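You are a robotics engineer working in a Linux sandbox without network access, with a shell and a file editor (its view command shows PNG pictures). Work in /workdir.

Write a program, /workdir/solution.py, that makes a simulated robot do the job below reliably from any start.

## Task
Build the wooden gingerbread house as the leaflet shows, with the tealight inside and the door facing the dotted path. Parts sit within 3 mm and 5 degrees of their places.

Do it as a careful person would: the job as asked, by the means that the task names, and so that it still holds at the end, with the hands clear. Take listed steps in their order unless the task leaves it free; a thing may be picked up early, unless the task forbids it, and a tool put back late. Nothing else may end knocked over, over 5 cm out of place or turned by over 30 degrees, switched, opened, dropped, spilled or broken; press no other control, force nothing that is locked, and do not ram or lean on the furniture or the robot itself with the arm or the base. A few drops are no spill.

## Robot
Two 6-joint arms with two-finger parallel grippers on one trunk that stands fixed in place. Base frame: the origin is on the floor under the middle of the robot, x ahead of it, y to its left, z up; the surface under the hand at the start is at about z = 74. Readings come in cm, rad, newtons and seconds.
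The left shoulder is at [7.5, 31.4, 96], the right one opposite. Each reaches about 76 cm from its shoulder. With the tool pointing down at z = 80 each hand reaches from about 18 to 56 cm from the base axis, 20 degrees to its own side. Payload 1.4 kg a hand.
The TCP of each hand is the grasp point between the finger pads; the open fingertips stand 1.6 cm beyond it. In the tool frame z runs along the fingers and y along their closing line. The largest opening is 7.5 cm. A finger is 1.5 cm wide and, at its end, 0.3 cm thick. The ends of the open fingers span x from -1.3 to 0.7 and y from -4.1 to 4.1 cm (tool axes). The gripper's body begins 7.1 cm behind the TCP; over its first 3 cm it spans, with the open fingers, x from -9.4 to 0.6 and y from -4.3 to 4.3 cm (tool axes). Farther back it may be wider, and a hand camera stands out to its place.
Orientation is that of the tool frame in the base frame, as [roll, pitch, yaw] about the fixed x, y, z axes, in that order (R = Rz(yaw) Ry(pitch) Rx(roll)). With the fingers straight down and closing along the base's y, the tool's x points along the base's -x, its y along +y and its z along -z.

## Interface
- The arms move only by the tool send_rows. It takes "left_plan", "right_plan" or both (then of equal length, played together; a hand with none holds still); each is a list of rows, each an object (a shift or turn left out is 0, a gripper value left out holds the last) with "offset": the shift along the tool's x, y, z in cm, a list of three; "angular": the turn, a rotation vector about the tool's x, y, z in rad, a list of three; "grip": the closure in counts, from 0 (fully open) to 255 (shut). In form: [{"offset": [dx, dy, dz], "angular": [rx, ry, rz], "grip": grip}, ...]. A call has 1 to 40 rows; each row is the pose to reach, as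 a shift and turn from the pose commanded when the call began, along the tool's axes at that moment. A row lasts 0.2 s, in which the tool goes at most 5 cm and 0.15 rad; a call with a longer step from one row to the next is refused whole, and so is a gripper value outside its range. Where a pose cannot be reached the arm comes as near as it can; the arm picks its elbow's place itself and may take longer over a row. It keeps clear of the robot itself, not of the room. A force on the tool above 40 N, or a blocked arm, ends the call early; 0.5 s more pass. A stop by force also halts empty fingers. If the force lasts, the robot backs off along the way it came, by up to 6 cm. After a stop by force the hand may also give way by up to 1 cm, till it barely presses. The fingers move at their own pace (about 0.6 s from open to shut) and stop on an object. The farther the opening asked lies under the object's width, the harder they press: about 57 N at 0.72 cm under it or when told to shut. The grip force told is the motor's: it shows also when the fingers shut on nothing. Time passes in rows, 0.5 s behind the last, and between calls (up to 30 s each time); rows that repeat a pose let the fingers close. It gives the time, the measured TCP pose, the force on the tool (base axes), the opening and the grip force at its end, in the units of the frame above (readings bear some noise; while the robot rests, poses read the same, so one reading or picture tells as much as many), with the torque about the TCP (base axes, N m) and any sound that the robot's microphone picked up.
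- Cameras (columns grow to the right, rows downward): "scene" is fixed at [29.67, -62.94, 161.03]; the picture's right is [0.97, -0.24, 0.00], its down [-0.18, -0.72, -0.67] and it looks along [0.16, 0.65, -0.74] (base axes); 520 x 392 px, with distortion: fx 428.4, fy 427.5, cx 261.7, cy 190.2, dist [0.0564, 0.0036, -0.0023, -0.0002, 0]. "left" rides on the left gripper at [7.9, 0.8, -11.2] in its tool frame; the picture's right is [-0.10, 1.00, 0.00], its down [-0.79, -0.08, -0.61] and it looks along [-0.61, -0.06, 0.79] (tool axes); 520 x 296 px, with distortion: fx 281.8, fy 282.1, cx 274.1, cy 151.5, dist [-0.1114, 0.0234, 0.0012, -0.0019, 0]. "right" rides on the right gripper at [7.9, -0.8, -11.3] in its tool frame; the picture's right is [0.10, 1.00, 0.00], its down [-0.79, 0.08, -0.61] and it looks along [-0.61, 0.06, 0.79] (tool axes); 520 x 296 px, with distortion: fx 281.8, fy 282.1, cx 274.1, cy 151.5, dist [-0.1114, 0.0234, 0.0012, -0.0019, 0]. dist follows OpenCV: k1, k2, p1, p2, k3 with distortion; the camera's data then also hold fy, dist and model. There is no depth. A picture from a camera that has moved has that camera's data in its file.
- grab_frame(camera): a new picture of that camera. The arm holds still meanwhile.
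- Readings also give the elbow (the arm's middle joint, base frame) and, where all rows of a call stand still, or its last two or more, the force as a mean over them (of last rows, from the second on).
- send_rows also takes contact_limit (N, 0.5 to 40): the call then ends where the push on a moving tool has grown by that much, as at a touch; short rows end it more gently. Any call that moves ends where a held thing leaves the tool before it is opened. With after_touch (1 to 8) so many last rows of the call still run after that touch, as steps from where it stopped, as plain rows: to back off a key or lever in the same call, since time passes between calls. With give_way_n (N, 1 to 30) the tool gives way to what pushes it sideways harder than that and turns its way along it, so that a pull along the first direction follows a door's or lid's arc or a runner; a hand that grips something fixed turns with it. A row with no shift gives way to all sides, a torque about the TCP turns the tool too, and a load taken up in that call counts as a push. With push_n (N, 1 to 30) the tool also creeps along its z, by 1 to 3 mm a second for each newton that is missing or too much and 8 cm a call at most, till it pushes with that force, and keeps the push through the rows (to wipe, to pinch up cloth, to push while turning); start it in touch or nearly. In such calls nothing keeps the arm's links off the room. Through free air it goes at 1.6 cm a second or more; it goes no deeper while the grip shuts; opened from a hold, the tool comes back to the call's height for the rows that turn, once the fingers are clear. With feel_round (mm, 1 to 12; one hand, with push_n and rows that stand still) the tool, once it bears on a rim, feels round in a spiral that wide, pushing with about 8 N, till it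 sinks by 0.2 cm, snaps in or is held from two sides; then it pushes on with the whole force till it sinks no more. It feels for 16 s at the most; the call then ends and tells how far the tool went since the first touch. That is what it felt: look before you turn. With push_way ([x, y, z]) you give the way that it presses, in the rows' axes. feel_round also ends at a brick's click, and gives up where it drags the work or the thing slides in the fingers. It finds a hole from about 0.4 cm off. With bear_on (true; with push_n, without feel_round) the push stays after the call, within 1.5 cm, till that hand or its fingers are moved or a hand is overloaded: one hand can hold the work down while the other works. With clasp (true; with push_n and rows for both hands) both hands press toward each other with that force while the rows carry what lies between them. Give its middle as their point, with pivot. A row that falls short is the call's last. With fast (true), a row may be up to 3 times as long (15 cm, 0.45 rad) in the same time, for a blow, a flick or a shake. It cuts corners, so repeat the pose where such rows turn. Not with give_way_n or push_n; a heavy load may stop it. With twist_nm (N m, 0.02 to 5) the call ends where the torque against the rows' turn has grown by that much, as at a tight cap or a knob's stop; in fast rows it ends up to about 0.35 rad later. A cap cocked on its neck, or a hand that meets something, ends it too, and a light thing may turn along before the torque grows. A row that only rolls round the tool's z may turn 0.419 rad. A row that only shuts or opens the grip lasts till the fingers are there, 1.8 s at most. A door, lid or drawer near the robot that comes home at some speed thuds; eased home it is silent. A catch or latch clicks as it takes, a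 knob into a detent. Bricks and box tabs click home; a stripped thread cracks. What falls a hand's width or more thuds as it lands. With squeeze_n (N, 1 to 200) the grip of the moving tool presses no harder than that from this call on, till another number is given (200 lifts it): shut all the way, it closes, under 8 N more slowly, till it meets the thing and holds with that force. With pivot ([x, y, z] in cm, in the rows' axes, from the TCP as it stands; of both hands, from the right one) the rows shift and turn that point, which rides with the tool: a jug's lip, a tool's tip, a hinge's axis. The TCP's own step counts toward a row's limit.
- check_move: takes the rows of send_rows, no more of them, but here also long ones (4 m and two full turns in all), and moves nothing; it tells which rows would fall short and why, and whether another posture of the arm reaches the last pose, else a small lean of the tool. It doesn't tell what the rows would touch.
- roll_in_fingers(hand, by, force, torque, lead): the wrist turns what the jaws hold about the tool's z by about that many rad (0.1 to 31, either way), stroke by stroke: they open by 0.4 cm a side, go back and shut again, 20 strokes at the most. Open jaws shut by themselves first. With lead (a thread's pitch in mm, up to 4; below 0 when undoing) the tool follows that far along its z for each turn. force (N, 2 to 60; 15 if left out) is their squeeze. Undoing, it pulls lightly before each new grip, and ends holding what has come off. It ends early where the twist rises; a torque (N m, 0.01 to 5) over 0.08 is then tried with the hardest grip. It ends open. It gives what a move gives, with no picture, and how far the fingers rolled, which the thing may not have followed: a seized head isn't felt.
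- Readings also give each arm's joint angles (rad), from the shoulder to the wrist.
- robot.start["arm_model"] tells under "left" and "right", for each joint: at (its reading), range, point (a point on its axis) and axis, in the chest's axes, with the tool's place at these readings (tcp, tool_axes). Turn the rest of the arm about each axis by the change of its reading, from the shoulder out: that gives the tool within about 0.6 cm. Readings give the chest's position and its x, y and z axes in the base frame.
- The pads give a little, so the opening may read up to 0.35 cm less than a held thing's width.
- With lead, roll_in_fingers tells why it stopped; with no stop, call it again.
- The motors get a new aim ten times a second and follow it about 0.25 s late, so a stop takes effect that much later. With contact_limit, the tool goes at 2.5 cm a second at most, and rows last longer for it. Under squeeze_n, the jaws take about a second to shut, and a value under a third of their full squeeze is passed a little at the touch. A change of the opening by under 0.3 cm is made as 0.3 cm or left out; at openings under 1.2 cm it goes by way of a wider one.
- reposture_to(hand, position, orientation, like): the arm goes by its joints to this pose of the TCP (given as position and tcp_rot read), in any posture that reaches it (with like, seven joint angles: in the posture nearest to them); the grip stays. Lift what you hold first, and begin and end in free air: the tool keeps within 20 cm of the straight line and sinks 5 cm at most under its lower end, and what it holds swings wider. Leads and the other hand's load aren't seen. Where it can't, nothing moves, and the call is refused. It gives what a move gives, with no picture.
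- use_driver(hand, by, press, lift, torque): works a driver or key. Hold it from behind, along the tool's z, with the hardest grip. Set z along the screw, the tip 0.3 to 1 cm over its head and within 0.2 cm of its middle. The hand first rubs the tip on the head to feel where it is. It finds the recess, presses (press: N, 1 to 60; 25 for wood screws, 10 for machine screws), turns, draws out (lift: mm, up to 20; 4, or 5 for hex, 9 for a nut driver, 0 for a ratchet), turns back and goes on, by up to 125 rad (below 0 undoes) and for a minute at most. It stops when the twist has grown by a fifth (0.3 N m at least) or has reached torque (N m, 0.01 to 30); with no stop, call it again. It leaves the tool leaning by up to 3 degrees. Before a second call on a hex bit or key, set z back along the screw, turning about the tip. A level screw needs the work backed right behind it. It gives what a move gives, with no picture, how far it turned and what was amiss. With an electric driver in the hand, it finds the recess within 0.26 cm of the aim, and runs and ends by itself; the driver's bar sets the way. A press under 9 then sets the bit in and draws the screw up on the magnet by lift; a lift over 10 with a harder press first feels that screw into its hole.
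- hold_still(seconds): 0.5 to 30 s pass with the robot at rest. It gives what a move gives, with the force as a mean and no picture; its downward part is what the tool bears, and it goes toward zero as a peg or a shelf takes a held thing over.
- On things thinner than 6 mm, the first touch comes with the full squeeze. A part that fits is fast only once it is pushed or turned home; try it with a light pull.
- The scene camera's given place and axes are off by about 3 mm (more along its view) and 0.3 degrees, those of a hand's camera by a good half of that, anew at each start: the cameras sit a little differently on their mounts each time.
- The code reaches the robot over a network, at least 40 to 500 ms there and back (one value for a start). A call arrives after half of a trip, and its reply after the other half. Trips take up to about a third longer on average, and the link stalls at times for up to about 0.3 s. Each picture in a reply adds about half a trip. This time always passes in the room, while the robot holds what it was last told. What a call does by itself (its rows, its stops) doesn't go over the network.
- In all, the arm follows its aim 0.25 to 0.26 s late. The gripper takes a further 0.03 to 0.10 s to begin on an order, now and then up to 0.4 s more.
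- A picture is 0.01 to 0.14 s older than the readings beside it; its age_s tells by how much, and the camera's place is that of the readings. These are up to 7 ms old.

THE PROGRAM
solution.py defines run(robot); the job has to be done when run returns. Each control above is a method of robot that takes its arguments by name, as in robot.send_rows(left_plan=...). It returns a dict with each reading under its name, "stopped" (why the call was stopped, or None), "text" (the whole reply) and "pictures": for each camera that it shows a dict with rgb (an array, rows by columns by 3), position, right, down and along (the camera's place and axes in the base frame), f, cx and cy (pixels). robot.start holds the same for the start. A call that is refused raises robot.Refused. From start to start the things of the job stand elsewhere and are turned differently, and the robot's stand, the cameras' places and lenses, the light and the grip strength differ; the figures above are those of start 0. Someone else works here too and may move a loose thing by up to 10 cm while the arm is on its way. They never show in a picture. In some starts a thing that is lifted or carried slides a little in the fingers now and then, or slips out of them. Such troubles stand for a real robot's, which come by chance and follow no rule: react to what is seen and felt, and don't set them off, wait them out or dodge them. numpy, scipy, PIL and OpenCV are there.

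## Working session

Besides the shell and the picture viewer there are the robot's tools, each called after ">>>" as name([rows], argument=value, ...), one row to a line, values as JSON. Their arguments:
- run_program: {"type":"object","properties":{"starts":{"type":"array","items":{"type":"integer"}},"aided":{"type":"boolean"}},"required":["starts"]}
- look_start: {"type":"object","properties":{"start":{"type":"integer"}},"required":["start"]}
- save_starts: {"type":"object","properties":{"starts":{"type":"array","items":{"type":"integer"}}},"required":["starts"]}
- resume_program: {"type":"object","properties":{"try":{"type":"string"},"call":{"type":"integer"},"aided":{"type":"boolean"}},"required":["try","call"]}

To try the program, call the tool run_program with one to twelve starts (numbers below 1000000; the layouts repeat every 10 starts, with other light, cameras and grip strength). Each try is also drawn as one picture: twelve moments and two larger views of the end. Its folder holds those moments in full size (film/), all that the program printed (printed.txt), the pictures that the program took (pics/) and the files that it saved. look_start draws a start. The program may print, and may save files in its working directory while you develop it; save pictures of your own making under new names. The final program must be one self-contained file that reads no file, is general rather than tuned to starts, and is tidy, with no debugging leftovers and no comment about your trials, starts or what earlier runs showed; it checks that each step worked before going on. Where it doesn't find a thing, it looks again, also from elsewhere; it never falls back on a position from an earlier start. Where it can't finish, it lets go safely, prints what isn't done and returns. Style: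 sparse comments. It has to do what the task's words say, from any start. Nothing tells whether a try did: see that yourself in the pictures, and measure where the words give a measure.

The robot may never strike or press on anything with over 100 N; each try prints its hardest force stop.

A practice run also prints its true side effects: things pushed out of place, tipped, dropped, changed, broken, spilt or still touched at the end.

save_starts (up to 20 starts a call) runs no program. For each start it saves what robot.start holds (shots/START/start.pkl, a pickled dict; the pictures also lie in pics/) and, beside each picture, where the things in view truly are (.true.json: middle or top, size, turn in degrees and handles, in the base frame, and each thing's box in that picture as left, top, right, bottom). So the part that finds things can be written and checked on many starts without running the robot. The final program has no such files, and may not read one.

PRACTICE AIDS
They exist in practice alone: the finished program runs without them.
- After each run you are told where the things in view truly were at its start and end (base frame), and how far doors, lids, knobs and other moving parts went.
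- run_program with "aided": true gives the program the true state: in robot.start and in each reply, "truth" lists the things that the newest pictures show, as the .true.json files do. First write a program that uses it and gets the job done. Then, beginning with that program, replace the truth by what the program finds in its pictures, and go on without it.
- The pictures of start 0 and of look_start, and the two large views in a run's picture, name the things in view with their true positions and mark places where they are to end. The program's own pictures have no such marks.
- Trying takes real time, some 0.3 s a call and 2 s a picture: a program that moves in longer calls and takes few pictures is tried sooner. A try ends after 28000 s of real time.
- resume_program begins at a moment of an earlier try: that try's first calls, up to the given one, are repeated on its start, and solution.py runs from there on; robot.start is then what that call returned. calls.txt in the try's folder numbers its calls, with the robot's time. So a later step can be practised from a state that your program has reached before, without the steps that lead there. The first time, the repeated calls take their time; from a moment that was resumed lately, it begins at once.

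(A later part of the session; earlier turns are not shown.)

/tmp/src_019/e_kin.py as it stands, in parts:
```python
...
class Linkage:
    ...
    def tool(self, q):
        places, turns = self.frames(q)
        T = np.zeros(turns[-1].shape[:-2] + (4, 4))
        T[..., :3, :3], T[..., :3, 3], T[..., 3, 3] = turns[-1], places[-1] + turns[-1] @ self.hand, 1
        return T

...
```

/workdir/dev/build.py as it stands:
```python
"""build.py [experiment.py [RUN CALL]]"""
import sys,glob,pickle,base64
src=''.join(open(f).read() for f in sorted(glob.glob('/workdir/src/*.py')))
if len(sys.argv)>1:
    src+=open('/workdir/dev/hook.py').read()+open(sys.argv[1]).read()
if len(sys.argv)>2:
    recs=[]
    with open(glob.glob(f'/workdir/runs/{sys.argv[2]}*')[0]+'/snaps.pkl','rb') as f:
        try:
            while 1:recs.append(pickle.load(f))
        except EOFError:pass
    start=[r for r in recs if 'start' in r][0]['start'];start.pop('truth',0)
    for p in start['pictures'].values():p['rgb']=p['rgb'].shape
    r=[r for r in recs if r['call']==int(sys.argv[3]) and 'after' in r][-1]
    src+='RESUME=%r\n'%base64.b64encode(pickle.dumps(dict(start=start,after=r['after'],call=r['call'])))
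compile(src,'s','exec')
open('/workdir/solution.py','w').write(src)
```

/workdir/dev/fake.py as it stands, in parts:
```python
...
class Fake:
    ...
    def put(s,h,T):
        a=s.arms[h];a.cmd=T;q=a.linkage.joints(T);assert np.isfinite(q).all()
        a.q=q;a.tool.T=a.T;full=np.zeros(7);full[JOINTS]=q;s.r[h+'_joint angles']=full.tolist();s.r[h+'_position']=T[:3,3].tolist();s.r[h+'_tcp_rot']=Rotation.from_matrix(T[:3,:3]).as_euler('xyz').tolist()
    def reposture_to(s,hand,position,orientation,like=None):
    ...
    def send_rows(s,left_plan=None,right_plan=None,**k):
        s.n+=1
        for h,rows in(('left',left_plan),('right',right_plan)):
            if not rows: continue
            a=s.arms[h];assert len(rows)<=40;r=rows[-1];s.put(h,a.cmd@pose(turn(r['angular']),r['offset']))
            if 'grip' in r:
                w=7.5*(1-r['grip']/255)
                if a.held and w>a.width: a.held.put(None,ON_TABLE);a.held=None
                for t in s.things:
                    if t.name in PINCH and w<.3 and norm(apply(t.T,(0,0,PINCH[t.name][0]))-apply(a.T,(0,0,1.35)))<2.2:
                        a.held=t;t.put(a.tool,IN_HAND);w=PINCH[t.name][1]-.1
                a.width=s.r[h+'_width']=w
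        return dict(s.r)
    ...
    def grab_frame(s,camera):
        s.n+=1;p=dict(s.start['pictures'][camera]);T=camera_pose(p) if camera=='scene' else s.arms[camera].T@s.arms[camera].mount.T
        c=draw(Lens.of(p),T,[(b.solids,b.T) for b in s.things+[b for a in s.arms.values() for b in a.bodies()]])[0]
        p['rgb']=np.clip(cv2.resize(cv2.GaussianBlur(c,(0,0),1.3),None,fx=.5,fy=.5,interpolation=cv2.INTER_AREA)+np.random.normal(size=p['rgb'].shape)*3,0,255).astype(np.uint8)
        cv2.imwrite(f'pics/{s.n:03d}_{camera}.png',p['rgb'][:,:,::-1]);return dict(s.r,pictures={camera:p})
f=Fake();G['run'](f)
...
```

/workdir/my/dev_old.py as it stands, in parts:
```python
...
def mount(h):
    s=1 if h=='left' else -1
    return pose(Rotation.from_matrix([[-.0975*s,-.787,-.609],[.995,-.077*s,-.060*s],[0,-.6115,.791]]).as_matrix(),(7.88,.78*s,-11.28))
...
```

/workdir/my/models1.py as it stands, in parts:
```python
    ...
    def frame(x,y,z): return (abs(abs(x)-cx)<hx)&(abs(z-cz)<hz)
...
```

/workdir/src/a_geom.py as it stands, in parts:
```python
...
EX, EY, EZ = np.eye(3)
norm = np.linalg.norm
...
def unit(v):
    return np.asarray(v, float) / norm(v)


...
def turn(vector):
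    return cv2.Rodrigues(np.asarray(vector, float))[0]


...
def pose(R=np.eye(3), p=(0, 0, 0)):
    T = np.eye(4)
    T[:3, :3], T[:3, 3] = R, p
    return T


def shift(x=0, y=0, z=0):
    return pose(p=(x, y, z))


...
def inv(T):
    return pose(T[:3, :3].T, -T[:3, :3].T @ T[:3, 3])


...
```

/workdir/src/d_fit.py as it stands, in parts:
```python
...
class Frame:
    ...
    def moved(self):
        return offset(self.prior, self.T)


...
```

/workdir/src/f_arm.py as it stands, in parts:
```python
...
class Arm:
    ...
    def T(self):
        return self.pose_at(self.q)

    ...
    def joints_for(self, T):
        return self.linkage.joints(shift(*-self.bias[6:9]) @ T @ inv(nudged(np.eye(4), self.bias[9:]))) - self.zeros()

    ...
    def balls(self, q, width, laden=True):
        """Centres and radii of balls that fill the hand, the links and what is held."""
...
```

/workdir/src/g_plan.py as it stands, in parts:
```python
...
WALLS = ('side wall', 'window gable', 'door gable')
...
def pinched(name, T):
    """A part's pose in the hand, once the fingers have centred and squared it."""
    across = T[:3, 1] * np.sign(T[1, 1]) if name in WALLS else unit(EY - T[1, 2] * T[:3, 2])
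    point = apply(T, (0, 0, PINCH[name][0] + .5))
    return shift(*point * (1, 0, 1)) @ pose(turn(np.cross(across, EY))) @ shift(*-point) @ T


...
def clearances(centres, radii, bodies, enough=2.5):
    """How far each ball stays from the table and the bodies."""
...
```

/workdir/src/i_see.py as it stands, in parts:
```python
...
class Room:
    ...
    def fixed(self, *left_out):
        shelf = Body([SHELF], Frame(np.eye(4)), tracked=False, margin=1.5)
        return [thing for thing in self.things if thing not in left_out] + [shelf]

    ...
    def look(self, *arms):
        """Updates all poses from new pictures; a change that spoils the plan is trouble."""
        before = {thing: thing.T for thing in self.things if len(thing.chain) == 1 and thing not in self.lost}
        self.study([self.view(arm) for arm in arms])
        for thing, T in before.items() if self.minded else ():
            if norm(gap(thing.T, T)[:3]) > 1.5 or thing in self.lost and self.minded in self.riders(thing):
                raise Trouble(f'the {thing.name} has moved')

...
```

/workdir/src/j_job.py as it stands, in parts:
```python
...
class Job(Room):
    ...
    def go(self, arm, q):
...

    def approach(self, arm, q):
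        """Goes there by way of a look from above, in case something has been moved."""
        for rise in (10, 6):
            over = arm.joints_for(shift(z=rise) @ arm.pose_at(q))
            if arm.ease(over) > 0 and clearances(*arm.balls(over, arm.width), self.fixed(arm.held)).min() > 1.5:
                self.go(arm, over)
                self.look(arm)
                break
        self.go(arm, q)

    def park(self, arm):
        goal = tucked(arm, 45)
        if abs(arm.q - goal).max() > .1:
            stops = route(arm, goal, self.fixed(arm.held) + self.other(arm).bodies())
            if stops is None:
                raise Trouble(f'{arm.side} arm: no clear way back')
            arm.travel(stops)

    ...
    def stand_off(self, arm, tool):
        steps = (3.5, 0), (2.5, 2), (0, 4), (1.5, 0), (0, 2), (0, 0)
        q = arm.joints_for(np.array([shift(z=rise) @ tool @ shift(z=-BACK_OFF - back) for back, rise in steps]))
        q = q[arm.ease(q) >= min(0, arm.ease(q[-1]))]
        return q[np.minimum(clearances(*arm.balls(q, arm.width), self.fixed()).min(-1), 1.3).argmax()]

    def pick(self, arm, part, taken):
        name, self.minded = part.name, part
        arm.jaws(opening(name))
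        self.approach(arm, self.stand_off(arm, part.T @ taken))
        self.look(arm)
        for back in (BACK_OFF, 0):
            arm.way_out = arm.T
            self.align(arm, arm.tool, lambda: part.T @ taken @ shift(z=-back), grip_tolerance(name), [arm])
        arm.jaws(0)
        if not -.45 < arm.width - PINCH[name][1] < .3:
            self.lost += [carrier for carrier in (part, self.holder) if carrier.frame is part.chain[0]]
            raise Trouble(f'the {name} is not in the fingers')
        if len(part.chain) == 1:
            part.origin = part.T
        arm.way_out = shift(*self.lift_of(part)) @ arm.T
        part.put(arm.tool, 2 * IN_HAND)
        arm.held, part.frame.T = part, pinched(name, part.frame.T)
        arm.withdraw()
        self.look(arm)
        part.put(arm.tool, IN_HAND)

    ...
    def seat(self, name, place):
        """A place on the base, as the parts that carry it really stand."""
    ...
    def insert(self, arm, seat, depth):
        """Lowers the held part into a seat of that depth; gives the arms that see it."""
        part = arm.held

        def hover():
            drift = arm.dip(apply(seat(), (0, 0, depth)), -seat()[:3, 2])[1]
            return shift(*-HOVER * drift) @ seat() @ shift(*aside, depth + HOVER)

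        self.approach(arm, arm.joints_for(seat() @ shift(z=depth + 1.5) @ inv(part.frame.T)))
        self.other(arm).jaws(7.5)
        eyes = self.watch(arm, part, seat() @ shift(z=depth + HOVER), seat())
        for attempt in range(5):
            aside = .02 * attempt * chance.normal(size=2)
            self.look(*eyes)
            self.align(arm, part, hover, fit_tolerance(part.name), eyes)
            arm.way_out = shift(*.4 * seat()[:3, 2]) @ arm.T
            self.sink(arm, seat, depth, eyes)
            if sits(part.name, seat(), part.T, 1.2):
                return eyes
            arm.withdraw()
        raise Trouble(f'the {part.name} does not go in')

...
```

```bash
cd /workdir && python - <<'EOF'
from dev.sub import sub
sub('/workdir/dev/fake.py',
("""        a.q=q;a.tool.T=a.T;""","""        band=a.FRICTION+np.random.normal(size=6)*.0005;q=np.clip(a.q,q-a.sag-band,q-a.sag+band);a.slack=np.clip(a.slack+a.q[0]-q[0],-.003,.003);T=a.linkage.tool(q)
        a.q=q;a.tool.T=a.T;"""),
("r=rows[-1];s.put(h,a.cmd@pose(turn(r['angular']),r['offset']))","c=a.cmd\n            for r in rows: s.put(h,c@pose(turn(r['angular']),r['offset']))"),
("        cv2.imwrite(","        a=s.arms[camera];C=a.linkage.tool(a.q)@a.mount.T;p.update(position=C[:3,3],right=C[:3,0],down=C[:3,1],along=C[:3,2])\n        cv2.imwrite("),
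("return dict(s.r,pictures={camera:p})","return dict(pictures={camera:p})"))
EOF
export OMP_NUM_THREADS=1 OPENBLAS_NUM_THREADS=1; (timeout 550 python dev/fake.py 1 2>&1 | tail -3) & timeout 550 python dev/fake.py 6 2>&1 | tail -3; wait; grep -E '!|END' /tmp/fake[16]/log.txt | head -20
```

```text
Stopped: left arm: cannot get there. Not in place: window gable, door gable, roof panel, roof panel, ridge bar, chimney, lamp post, fir, fir
6 te 0.18 si 0.15 si 0.15 wi 63.43 do 32.09 ro 21.45 ro 33.82 ri 27.01 ch 35.78 fi 11.72 fi 23.57 la 23.07
Stopped: the base has moved. Not in place: door gable, roof panel, roof panel, ridge bar, chimney, lamp post, fir, fir
1 te 0.19 si 0.21 si 0.22 wi 0.20 do 3.36 ro 17.16 ro 33.71 ri 25.81 ch 35.57 fi 12.59 fi 21.45 la 29.33
/tmp/fake1/log.txt:    6 c6      !found base [54.83  2.83] -> [55.36  2.  ] -97.1
/tmp/fake1/log.txt:   67 c135  !PUT BACK window gable
/tmp/fake1/log.txt:   70 c152  !TROUBLE this grip does not bring the window gable to its place
/tmp/fake1/log.txt:   83 c204  !PUT BACK door gable
/tmp/fake1/log.txt:   84 c208    !slip [-0.33 -0.12 -0.21 -1.9 -0.4 1.2] 36 -> 53
/tmp/fake1/log.txt:   86 c219  !TROUBLE this grip does not bring the door gable to its place
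/tmp/fake1/log.txt:   87 c223    !gone holder 92 92
/tmp/fake1/log.txt:   87 c223  !TROUBLE the holder has moved
/tmp/fake1/log.txt:   93 c231    !found holder [55.71 27.81] -> [55.73 27.81] -90.3
/tmp/fake1/log.txt:   93 c235    !gone holder 92 92
/tmp/fake1/log.txt:   94 c235  !TROUBLE the holder has moved
/tmp/fake1/log.txt:   98 c241    !found holder [55.73 27.8 ] -> [55.7  27.82] -90.3
/tmp/fake1/log.txt:   99 c252  !PUT BACK door gable
/tmp/fake1/log.txt:  102 c266  !TROUBLE this grip does not bring the door gable to its place
/tmp/fake1/log.txt:  107 c285    !slip [0.35 0.04 -0.07 1.1 -5.1 5.0] 125 -> 149
/tmp/fake1/log.txt:  111 c294    !slip [0.32 -0.13 0.04 0.1 -2.8 4.8] 154 -> 219
/tmp/fake1/log.txt:  116 c307  !TROUBLE the door gable does not sit right
/tmp/fake1/log.txt:  122 c329    !slip [0.69 0.33 -0.59 -0.7 0.7 0.4] 52 -> 84
/tmp/fake1/log.txt:  128 c341    !slip [0.71 0.48 -0.78 -0.1 1.6 -1.6] 68 -> 102
/tmp/fake1/log.txt:  130 c344    !slip [0.08 0.02 -0.22 -1.0 1.5 -0.0] 63 -> 88
```

```bash
cd /workdir && awk '{c=substr($2,2)+0; if(c>=118&&c<=137){$1="";print}}' /tmp/fake1/log.txt | cut -c1-200
```

```text
 c118 slide [-0.72 0.06 -1.05 -0.0 -0.0 -0.0] -> [0.02 0.01 0.01 -0.0 0.0 -0.0] F [0.7, -1.2, -0.1] w 0.5
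 c120 look l+r ba:636/636 ho:166/166 te:117/117 fi:51/51 ri:73/73 si:618/618 si:132/132 wi:244/244 | l[0.00 0.00 -0.00 0.0 0.0 0.0] r[-0.00 -0.00 0.00 -0.0 0.0 -0.0] | held[-0.00 0.00 0.00 0.0 0.0 0.0
 c120 part [-0.02 0.02 -0.22 0.0 0.1 0.1]
 c120 sunk
 c121 jaws left 2.2 -> 2.205882352941176 0.1
 c122 slide [0.00 0.00 3.50 0.0 0.0 0.0] -> [-0.04 0.01 -0.01 -0.0 -0.1 -0.0] F [0.7, -1.2, -0.1] w 2.205882352941176
 c124 look l+r ba:644/644 ho:149/149 ro:146/146 te:100/100 fi:51/51 ri:173/173 si:620/620 si:179/179 wi:330/330 | l[0.00 0.00 -0.00 0.0 0.0 0.0] r[-0.00 -0.00 -0.00 -0.0 0.0 -0.0]
 c124 sits [-0.02 0.01 -0.22 0.0 0.0 0.1] ok
 c124 built te[0.10 -0.02 0.04 -0.1 -0.1 -0.0] si[-0.02 0.02 -0.20 0.0 -0.0 -0.0] si[-0.02 0.01 -0.22 0.0 0.0 0.1]
 c124 STEP 3
 c124 PICK left window gable [58.09 22.04 74.8 ] tool z [ 0.71 -0. -0.71]
 c124 jaws left 2.18 -> 2.205882352941176 0.1
 c125 travel left 1 to [ 52.31 22.09 102. ] qerr [-6 0 0 0 0 0]
 c126 look l | l[0.00 0.00 0.00 0.0 0.0 0.0]
 c127 travel left 1 to [52.25 21.8 91.97] qerr [6 0 0 0 0 0]
 c128 look l ba:195/195 si:45/45 si:151/151 do:336/336 wi:296/296 | l[-0.01 -0.01 -0.01 0.0 0.1 -0.0]
 c129 slide [0.02 -0.29 -3.54 0.3 0.2 0.2] -> [-0.02 0.00 -0.00 0.0 -0.1 0.0] F [0.7, -1.2, -0.1] w 2.205882352941176
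 c130 look l ba:178/178 si:250/250 do:339/339 wi:286/286 | l[0.00 -0.01 -0.00 -0.0 0.1 0.0]
 c130 align [-0.02 -0.00 0.00 0.0 0.0 0.0] ok
 c131 slide [-0.02 -0.00 -3.50 0.0 0.0 0.0] -> [-0.02 -0.02 -0.01 0.0 -0.1 0.0] F [0.7, -1.2, -0.1] w 2.205882352941176
 c132 look l ba:211/211 si:282/282 do:341/341 wi:301/301 | l[0.00 -0.00 -0.01 -0.0 0.0 -0.0]
 c132 align [-0.01 -0.02 -0.02 0.0 -0.1 -0.0] ok
 c133 jaws left 0 -> 0.48 0.1
 c134 slide [1.84 0.00 1.83 0.0 0.0 0.0] -> [-0.04 -0.00 -0.00 0.0 -0.1 -0.0] F [0.7, -1.2, -0.1] w 0.48
 c135 look l ba:110/110 si:116/116 do:275/275 wi:54/302 | l[-0.00 -0.00 0.00 0.0 0.1 -0.0] | held[0.11 -0.04 -0.02 0.5 1.3 1.1]
 c135 PLACE window gable
 c135 part [-19.42 -4.16 1.82 1.1 1.0 -50.2]
 c135 !PUT BACK window gable
 c136 travel left 1 to [57.79 21.73 95.98] qerr [6 0 0 0 0 0]
 c137 look l do:98/148 wi:57/301 | l[0.01 -0.01 0.00 0.0 0.0 -0.0] | held[0.03 0.01 0.02 0.2 0.1 0.4]
```

```bash
cd /workdir && python - <<'EOF'
from dev.sub import sub
sub('g_plan.py',("    across = T[:3, 1] * np.sign(T[1, 1]) if name in WALLS else unit(EY - T[1, 2] * T[:3, 2])\n",
"    across = T[:3, :3] @ T[1, :3].round() if name in WALLS else unit(EY - T[1, 2] * T[:3, 2])\n"))
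sub('j_job.py',(("    def approach(self","    def park(self"),'''    def approach(self, arm, q, focus):
        """Goes there by way of a look from farther off, in case something has been moved."""
        posts = self.posts(arm, focus, (25, 40, 55), (30,))
        posts = posts[np.argsort(norm(posts - q, axis=1))[:20]]
        posts = posts[clearances(*arm.balls(posts, arm.width), self.fixed(arm.held), 4).min(-1) > 3.5]
        if len(posts):
            self.go(arm, posts[0])
            self.look(arm)
        self.go(arm, q)

'''),
("self.approach(arm, self.stand_off(arm, part.T @ taken))","self.approach(arm, self.stand_off(arm, part.T @ taken), part.T[:3, 3])"),
("self.approach(arm, arm.joints_for(seat() @ shift(z=depth + 1.5) @ inv(part.frame.T)))","self.approach(arm, arm.joints_for(seat() @ shift(z=depth + 1.5) @ inv(part.frame.T)), seat()[:3, 3])"))
EOF
python dev/build.py dev/e0.py; export OMP_NUM_THREADS=1 OPENBLAS_NUM_THREADS=1; (timeout 560 python dev/fake.py 1 2>&1 | tail -3) & timeout 560 python dev/fake.py 6 2>&1 | tail -3; wait; grep -E '!|END' /tmp/fake[16]/log.txt | head -20; grep -A3 -E 'PICK' /tmp/fake1/log.txt | grep -E 'travel|look' | cut -c1-100 | head -12
```

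```text
Stopped: the roof panel does not sit right. Not in place: roof panel, roof panel, ridge bar, chimney, lamp post, fir, fir
6 te 0.17 si 0.21 si 0.19 wi 0.19 do 0.19 ro 21.45 ro 0.29 ri 27.01 ch 35.78 fi 11.72 fi 23.57 la 23.07
Stopped: the roof panel does not sit right. Not in place: roof panel, roof panel, ridge bar, chimney, lamp post, fir, fir
1 te 0.22 si 0.23 si 0.17 wi 0.17 do 0.21 ro 17.16 ro 0.43 ri 25.81 ch 35.57 fi 12.59 fi 21.45 la 29.33
/tmp/fake1/log.txt:    6 c6      !found base [54.83  2.83] -> [55.35  2.  ] -97.2
/tmp/fake1/log.txt:  106 c233  !TROUBLE the roof panel does not sit right
/tmp/fake1/log.txt:  119 c268  !TROUBLE the roof panel does not sit right
/tmp/fake1/log.txt:  131 c304  !TROUBLE the roof panel does not sit right
/tmp/fake1/log.txt:  144 c338  !TROUBLE the roof panel does not sit right
/tmp/fake1/log.txt:  156 c372  !TROUBLE the roof panel does not sit right
/tmp/fake1/log.txt:  169 c406  !TROUBLE the roof panel does not sit right
/tmp/fake1/log.txt:  181 c440  !TROUBLE the roof panel does not sit right
/tmp/fake1/log.txt:  182 c442  END
/tmp/fake6/log.txt:    6 c6      !found base [57.63  5.36] -> [56.94  2.07] -91.6
/tmp/fake6/log.txt:   58 c98     !slip [-0.01 -0.28 -0.00 -5.3 0.2 -1.3] 315 -> 511
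/tmp/fake6/log.txt:   98 c232  !TROUBLE the roof panel does not sit right
/tmp/fake6/log.txt:  110 c266  !TROUBLE the roof panel does not sit right
/tmp/fake6/log.txt:  121 c300  !TROUBLE the roof panel does not sit right
/tmp/fake6/log.txt:  131 c332  !TROUBLE the roof panel does not sit right
/tmp/fake6/log.txt:  141 c363  !TROUBLE the roof panel does not sit right
/tmp/fake6/log.txt:  152 c395  !TROUBLE the roof panel does not sit right
/tmp/fake6/log.txt:  162 c424  !TROUBLE the roof panel does not sit right
/tmp/fake6/log.txt:  162 c426  END
   38 c18     travel left 1 to [28.91  3.05 82.6 ] qerr [6 1 0 0 0 0]
   38 c19     look l ba:329/329 te:89/89 | l[-0.00 0.18 -0.02 -0.0 0.0 -0.0]
   48 c47     travel left 2 to [46.28 21.27 83.41] qerr [ 0  0 -1  1  0  0]
   49 c48     look l ba:104/104 ho:336/336 fi:88/88 fi:128/128 si:108/108 si:253/253 wi:299/299 | l[
   61 c85     travel left 2 to [47.45 32.04 86.86] qerr [-6  0  0  0  0  0]
   61 c86     look l ba:72/72 ho:333/333 la:87/87 fi:96/96 fi:95/95 si:112/112 do:326/326 | l[0.03 0
   73 c122    travel left 2 to [44.72 26.68 83.58] qerr [-6  0  1  0  0  1]
   73 c123    look l ba:318/318 ho:240/240 la:198/198 fi:131/131 do:336/336 wi:145/145 | l[0.02 -0.0
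   84 c160    travel left 1 to [44.41 29.95 83.41] qerr [-6  0  1  0 -1  0]
   84 c161    look l ba:197/197 ho:251/251 la:162/162 do:135/135 | l[0.01 0.01 0.00 0.0 0.0 0.0]
   95 c199    travel right 1 to [ 39.39 -19.6   86.02] qerr [-6  0  0  0  0  0]
   95 c200    look r ro:284/284 ro:311/311 ri:172/172 ch:79/79 | r[0.03 -0.02 0.00 0.0 0.0 -0.0]
```

```bash
cd /workdir && ls && wc -l src/*.py dev/*.py && cat dev/e0.py && cat dev/sum.sh && cat dev/hook.py
```

```text
dev
my
pics
runs
shots
solution.py
src
start0
    84 src/a_geom.py
   150 src/b_render.py
   153 src/c_models.py
   237 src/d_fit.py
    77 src/e_kin.py
   260 src/f_arm.py
   160 src/g_plan.py
   110 src/h_find.py
   164 src/i_see.py
   392 src/j_job.py
    17 dev/build.py
     0 dev/e0.py
    10 dev/e1.py
    28 dev/e2.py
    14 dev/e3.py
     4 dev/er.py
    28 dev/ev.py
    19 dev/ev2.py
    47 dev/fake.py
   110 dev/hook.py
    21 dev/ins.py
     9 dev/sub.py
     1 dev/truths.py
    52 dev/view.py
  2147 total
#!/bin/bash
# sum.sh RUN : events of every start of a batch
for d in /workdir/runs/$1_*; do echo -n "== ${d##*start} "; grep -E '!|STOP|SOUND|STEP|END' $d/log.txt | grep -v -E 'c[0-9] +!found base|it sank and bears' | awk '{ $1=""; print }' | sed -E 's/ c[0-9]+ STEP (.*)/S\1/; s/!found (.*) \[.*->.*/found \1/; s/!//; s/TROUBLE /T:/' | cut -c1-70 | uniq -f1 | tr '\n' ';' | sed -E 's/(S-?[0-9]+;)+(S[0-9]+;)/\2/g'; echo; done


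# ================================================================ development only
import pickle, time, traceback, os, sys
np.set_printoptions(precision=2, suppress=True, linewidth=200)
LOG = open('log.txt', 'w', buffering=1)
T0 = time.time()
def say(*a): print('%5.0f c%-4d' % (time.time() - T0, PROXY.count if PROXY else 0), *a, file=LOG)
PROXY = None
SNAPS = open('snaps.pkl', 'wb')
class Proxy:
    def __init__(s, robot): s.robot, s.count, s.start, s.Refused, s.truth, s.pics = robot, 0, robot.start, robot.Refused, {}, []
    def __getattr__(s, name):
        def call(**k):
            s.count += 1
            r = getattr(s.robot, name)(**k)
            if name == 'grab_frame':
                c = k['camera']; s.pics.append((s.count, c, {a: b for a, b in r['pictures'][c].items() if a != 'rgb'})); s.last_truth = r.get('truth')
            elif r.get('stopped') or any('out of reach' in x for x in r): say('STOP', name, r.get('stopped'), [x for x in r if 'out of reach' in x])
            extra = [x for x in r if 'sound' in x or 'heard' in x]
            if extra: say('SOUND', {x: r[x] for x in extra})
            return r
        return call
ARM_KEYS = 'drag sag bias doubt q slack aim width reading way_out'.split()
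def snapshot(job):
    frames = {a.tool: a.side for a in job.arms.values()}; frames.update({t.frame: i for i, t in enumerate(job.things)})
    return pickle.loads(pickle.dumps(dict(
        arms={n: dict({k: getattr(a, k) for k in ARM_KEYS}, tool=a.tool.T, mount=a.mount.T, held=job.things.index(a.held) if a.held else None) for n, a in job.arms.items()},
        things=[dict(name=t.name, T=t.frame.T, under=frames[t.chain[0]] if len(t.chain) > 1 else None, play=t.play, home=t.home, depth=t.depth, origin=t.origin, edges=t.edges, matched=t.matched) for t in job.things],
        built=[job.things.index(t) for t in job.built], lost=[job.things.index(t) for t in job.lost])))
def restore(job, s):
    job.things = [Thing(t['name']) for t in s['things']]; job.base, job.holder = job.things[:2] or (0, 0)
    for t, d in zip(job.things, s['things']):
        u = d['under']; t.play, t.home, t.depth, t.origin, t.frame.T = d['play'], d['home'], d['depth'], d.get('origin'), d['T']
        if u is not None: t.chain = (job.arms[u].tool if isinstance(u, str) else job.things[u].frame, t.frame)
    for n, d in s['arms'].items():
        a = job.arms[n]
        for k in ARM_KEYS: setattr(a, k, d[k].copy() if hasattr(d.get(k), 'copy') else d.get(k))
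        a.tool.T, a.mount.T, a.held = d['tool'], d['mount'], None if d['held'] is None else job.things[d['held']]
    job.built, job.lost = [job.things[i] for i in s['built']], [job.things[i] for i in s.get('lost', [])]
def six(v): return '[%s]' % ' '.join(['%.2f' % x for x in v[:3]] + ['%.1f' % (x / DEG) for x in v[3:]])
def wrap(cls, name, before=None, after=None):
    old = getattr(cls, name)
    def new(self, *a, **k):
        x = before(self, *a, **k) if before else None
        r = old(self, *a, **k)
        if after: after(self, x, r, *a, **k)
        return r
    setattr(cls, name, new)
def after_study(job, before, r, views, *a, **k):
    pics = [next(x for x in PROXY.pics[::-1] if job.arms[x[1]].tool is v.chain[0]) for v in views]
    pickle.dump(dict(kind='look', call=PROXY.count, pics=pics, before=before, after=snapshot(job)), SNAPS); SNAPS.flush()
    say('  look', '+'.join(c[0] for n, c, p in pics), ' '.join('%s:%d/%d' % (t.name[:2], t.matched, t.edges) for t in job.things if t.edges > 40 and t not in job.riders(*job.lost)),
        '|', ' '.join(a.side[0] + six(a.tool.moved()) for a in job.arms.values() if any(c == a.side for n, c, p in pics)),
        *['| held' + six(offset(before['things'][job.things.index(a.held)]['T'], a.held.frame.T)) for a in job.arms.values() if a.held], *['LOST ' + t.name for t in job.lost])
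wrap(Room, 'study', lambda job, *a, **k: snapshot(job), after_study)
_within = within
def within(goal, T, tolerance, share=1.):
    r = _within(goal, T, tolerance, share)
    who = sys._getframe(1).f_code.co_name
    if who == 'align' or who == 'sits' and share == 1: say('    ' + who, six(offset(goal, T)), 'ok' if r else '')
    return r
wrap(Job, 'pick', lambda job, arm, part, taken: say('PICK', arm.side, part.name, part.T[:3, 3], 'tool z', (part.T @ taken)[:3, 2]))
wrap(Job, 'place', lambda job, arm, *a: say('PLACE', arm.held.name))
wrap(Job, 'put_back', lambda job, arm, *a: say('!PUT BACK', arm.held.name))
wrap(Job, 'watch', None, lambda job, x, r, arm, *a: say('  watcher', len(r), (job.other(arm).T @ job.other(arm).mount.T)[:3, 3], (job.other(arm).T @ job.other(arm).mount.T)[:3, 2]))
wrap(Arm, 'jaws', None, lambda arm, x, r, w: say('  jaws', arm.side, w, '->', arm.width, arm.reply[arm.side + '_gripper_force']))
wrap(Arm, 'travel', None, lambda arm, x, r, stops, **k: stops and say('  travel', arm.side, len(stops), 'to', arm.T[:3, 3], 'qerr', ((arm.q - stops[-1]) * 1000).round().astype(int)))
wrap(Arm, 'slide', lambda arm, goal, **k: offset(goal, arm.T), lambda arm, x, r, goal, **k: say('    slide', six(x), '->', six(offset(goal, arm.T)), 'F', arm.reply[arm.side + '_force'], 'w', arm.width))
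wrap(Arm, 'turn_by', lambda arm, step, free=True: arm.q, lambda arm, x, r, step, free=True: free or say('    dip', (step[:2] * 1000).round(), '->', ((arm.q - x) * 1000).round(), 'F', arm.reply[arm.side + '_force']))
wrap(Job, 'sink', lambda *a: say('  sink'), lambda *a: say('  sunk'))
def after_seat(job, x, r, name, place):
    for a in job.arms.values():
        if a.held and getattr(job, '_told', None) != PROXY.count and PROXY.pics[-1][0] == PROXY.count: job._told = PROXY.count; say('    part', six(offset(r, a.held.T)))
wrap(Job, 'seat', None, after_seat)
def after_follow(arm, x, r, path, free=True):
    pickle.dump(dict(kind='move', side=arm.side, call=PROXY.count, free=free, q0=x[0], drag=x[1], sag=x[2], slack=x[3], path=np.array(path), q1=arm.q, aim=arm.aim, force=arm.reply[arm.side + '_force'], held=arm.held.name if arm.held else None), SNAPS)
wrap(Arm, 'follow', lambda arm, *a, **k: (arm.q.copy(), arm.drag.copy(), arm.sag.copy(), arm.slack), after_follow)
wrap(Arm, 'find_mount', None, lambda arm, x, r, p: say('  mount', arm.side, six(arm.mount.moved())))
wrap(Job, 'relay', lambda job, f, l, least: say('RELAY', least))
wrap(Job, 'begin', lambda job: mark(job, -1))
wrap(Job, 'build', lambda job, *a: mark(job, len(job.built)), lambda job, *a: report(job))
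wrap(Job, 'recover', lambda job: pickle.dump(dict(kind='state', call=PROXY.count, after=snapshot(job)), SNAPS))
wrap(Room, 'seek', lambda job, v, t: t.T, lambda job, x, r, v, t: r and say('  %sfound' % '!'[:int(x[2, 3] > 1)], t.name, x[:2, 3], '->', t.T[:2, 3], '%.1f' % heading(t.T)))
wrap(Room, 'gone', None, lambda job, x, r, v, t: r and say('  !gone', t.name, t.matched, t.edges))
wrap(Room, 'follow_slip', lambda job, v, p: (p.frame.T, p.matched), lambda job, x, r, v, p: x[0] is p.frame.T or say('  !slip', six(offset(x[0], p.frame.T)), x[1], '->', p.matched))
wrap(Trouble, '__init__', lambda e, *a: say('!TROUBLE', *a))
def mark(job, step):
    pickle.dump(dict(kind='step', step=step, call=PROXY.count, after=snapshot(job), **({'start': dict(PROXY.start)} if not hasattr(job, '_marked') else {})), SNAPS); SNAPS.flush()
    job._marked = 1; say('STEP', step)
def report(job):
    say('   built', ' '.join(t.name[:2] + six(offset(t.home, t.frame.T)) for t in job.built[-3:]))
experiment = run
def run(robot):
    global PROXY
    PROXY = Proxy(robot)
    try: experiment(PROXY)
    except Exception: say('!CRASH', traceback.format_exc()); print('crash')
    say('END')
def resumed(robot):
    import base64
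    d = pickle.loads(base64.b64decode(RESUME)); start = d['start']
    for p in start['pictures'].values(): p['rgb'] = np.zeros(p['rgb'], np.uint8)
    class Still:
        def reposture_to(s, **k): return start
    still = Still(); still.start = start; robot.start = start
    job = Job(still); job.robot = robot; robot.count = d['call']
    for a in job.arms.values(): a.robot = robot
    restore(job, d['after']); mark(job, -1)
    return job
```

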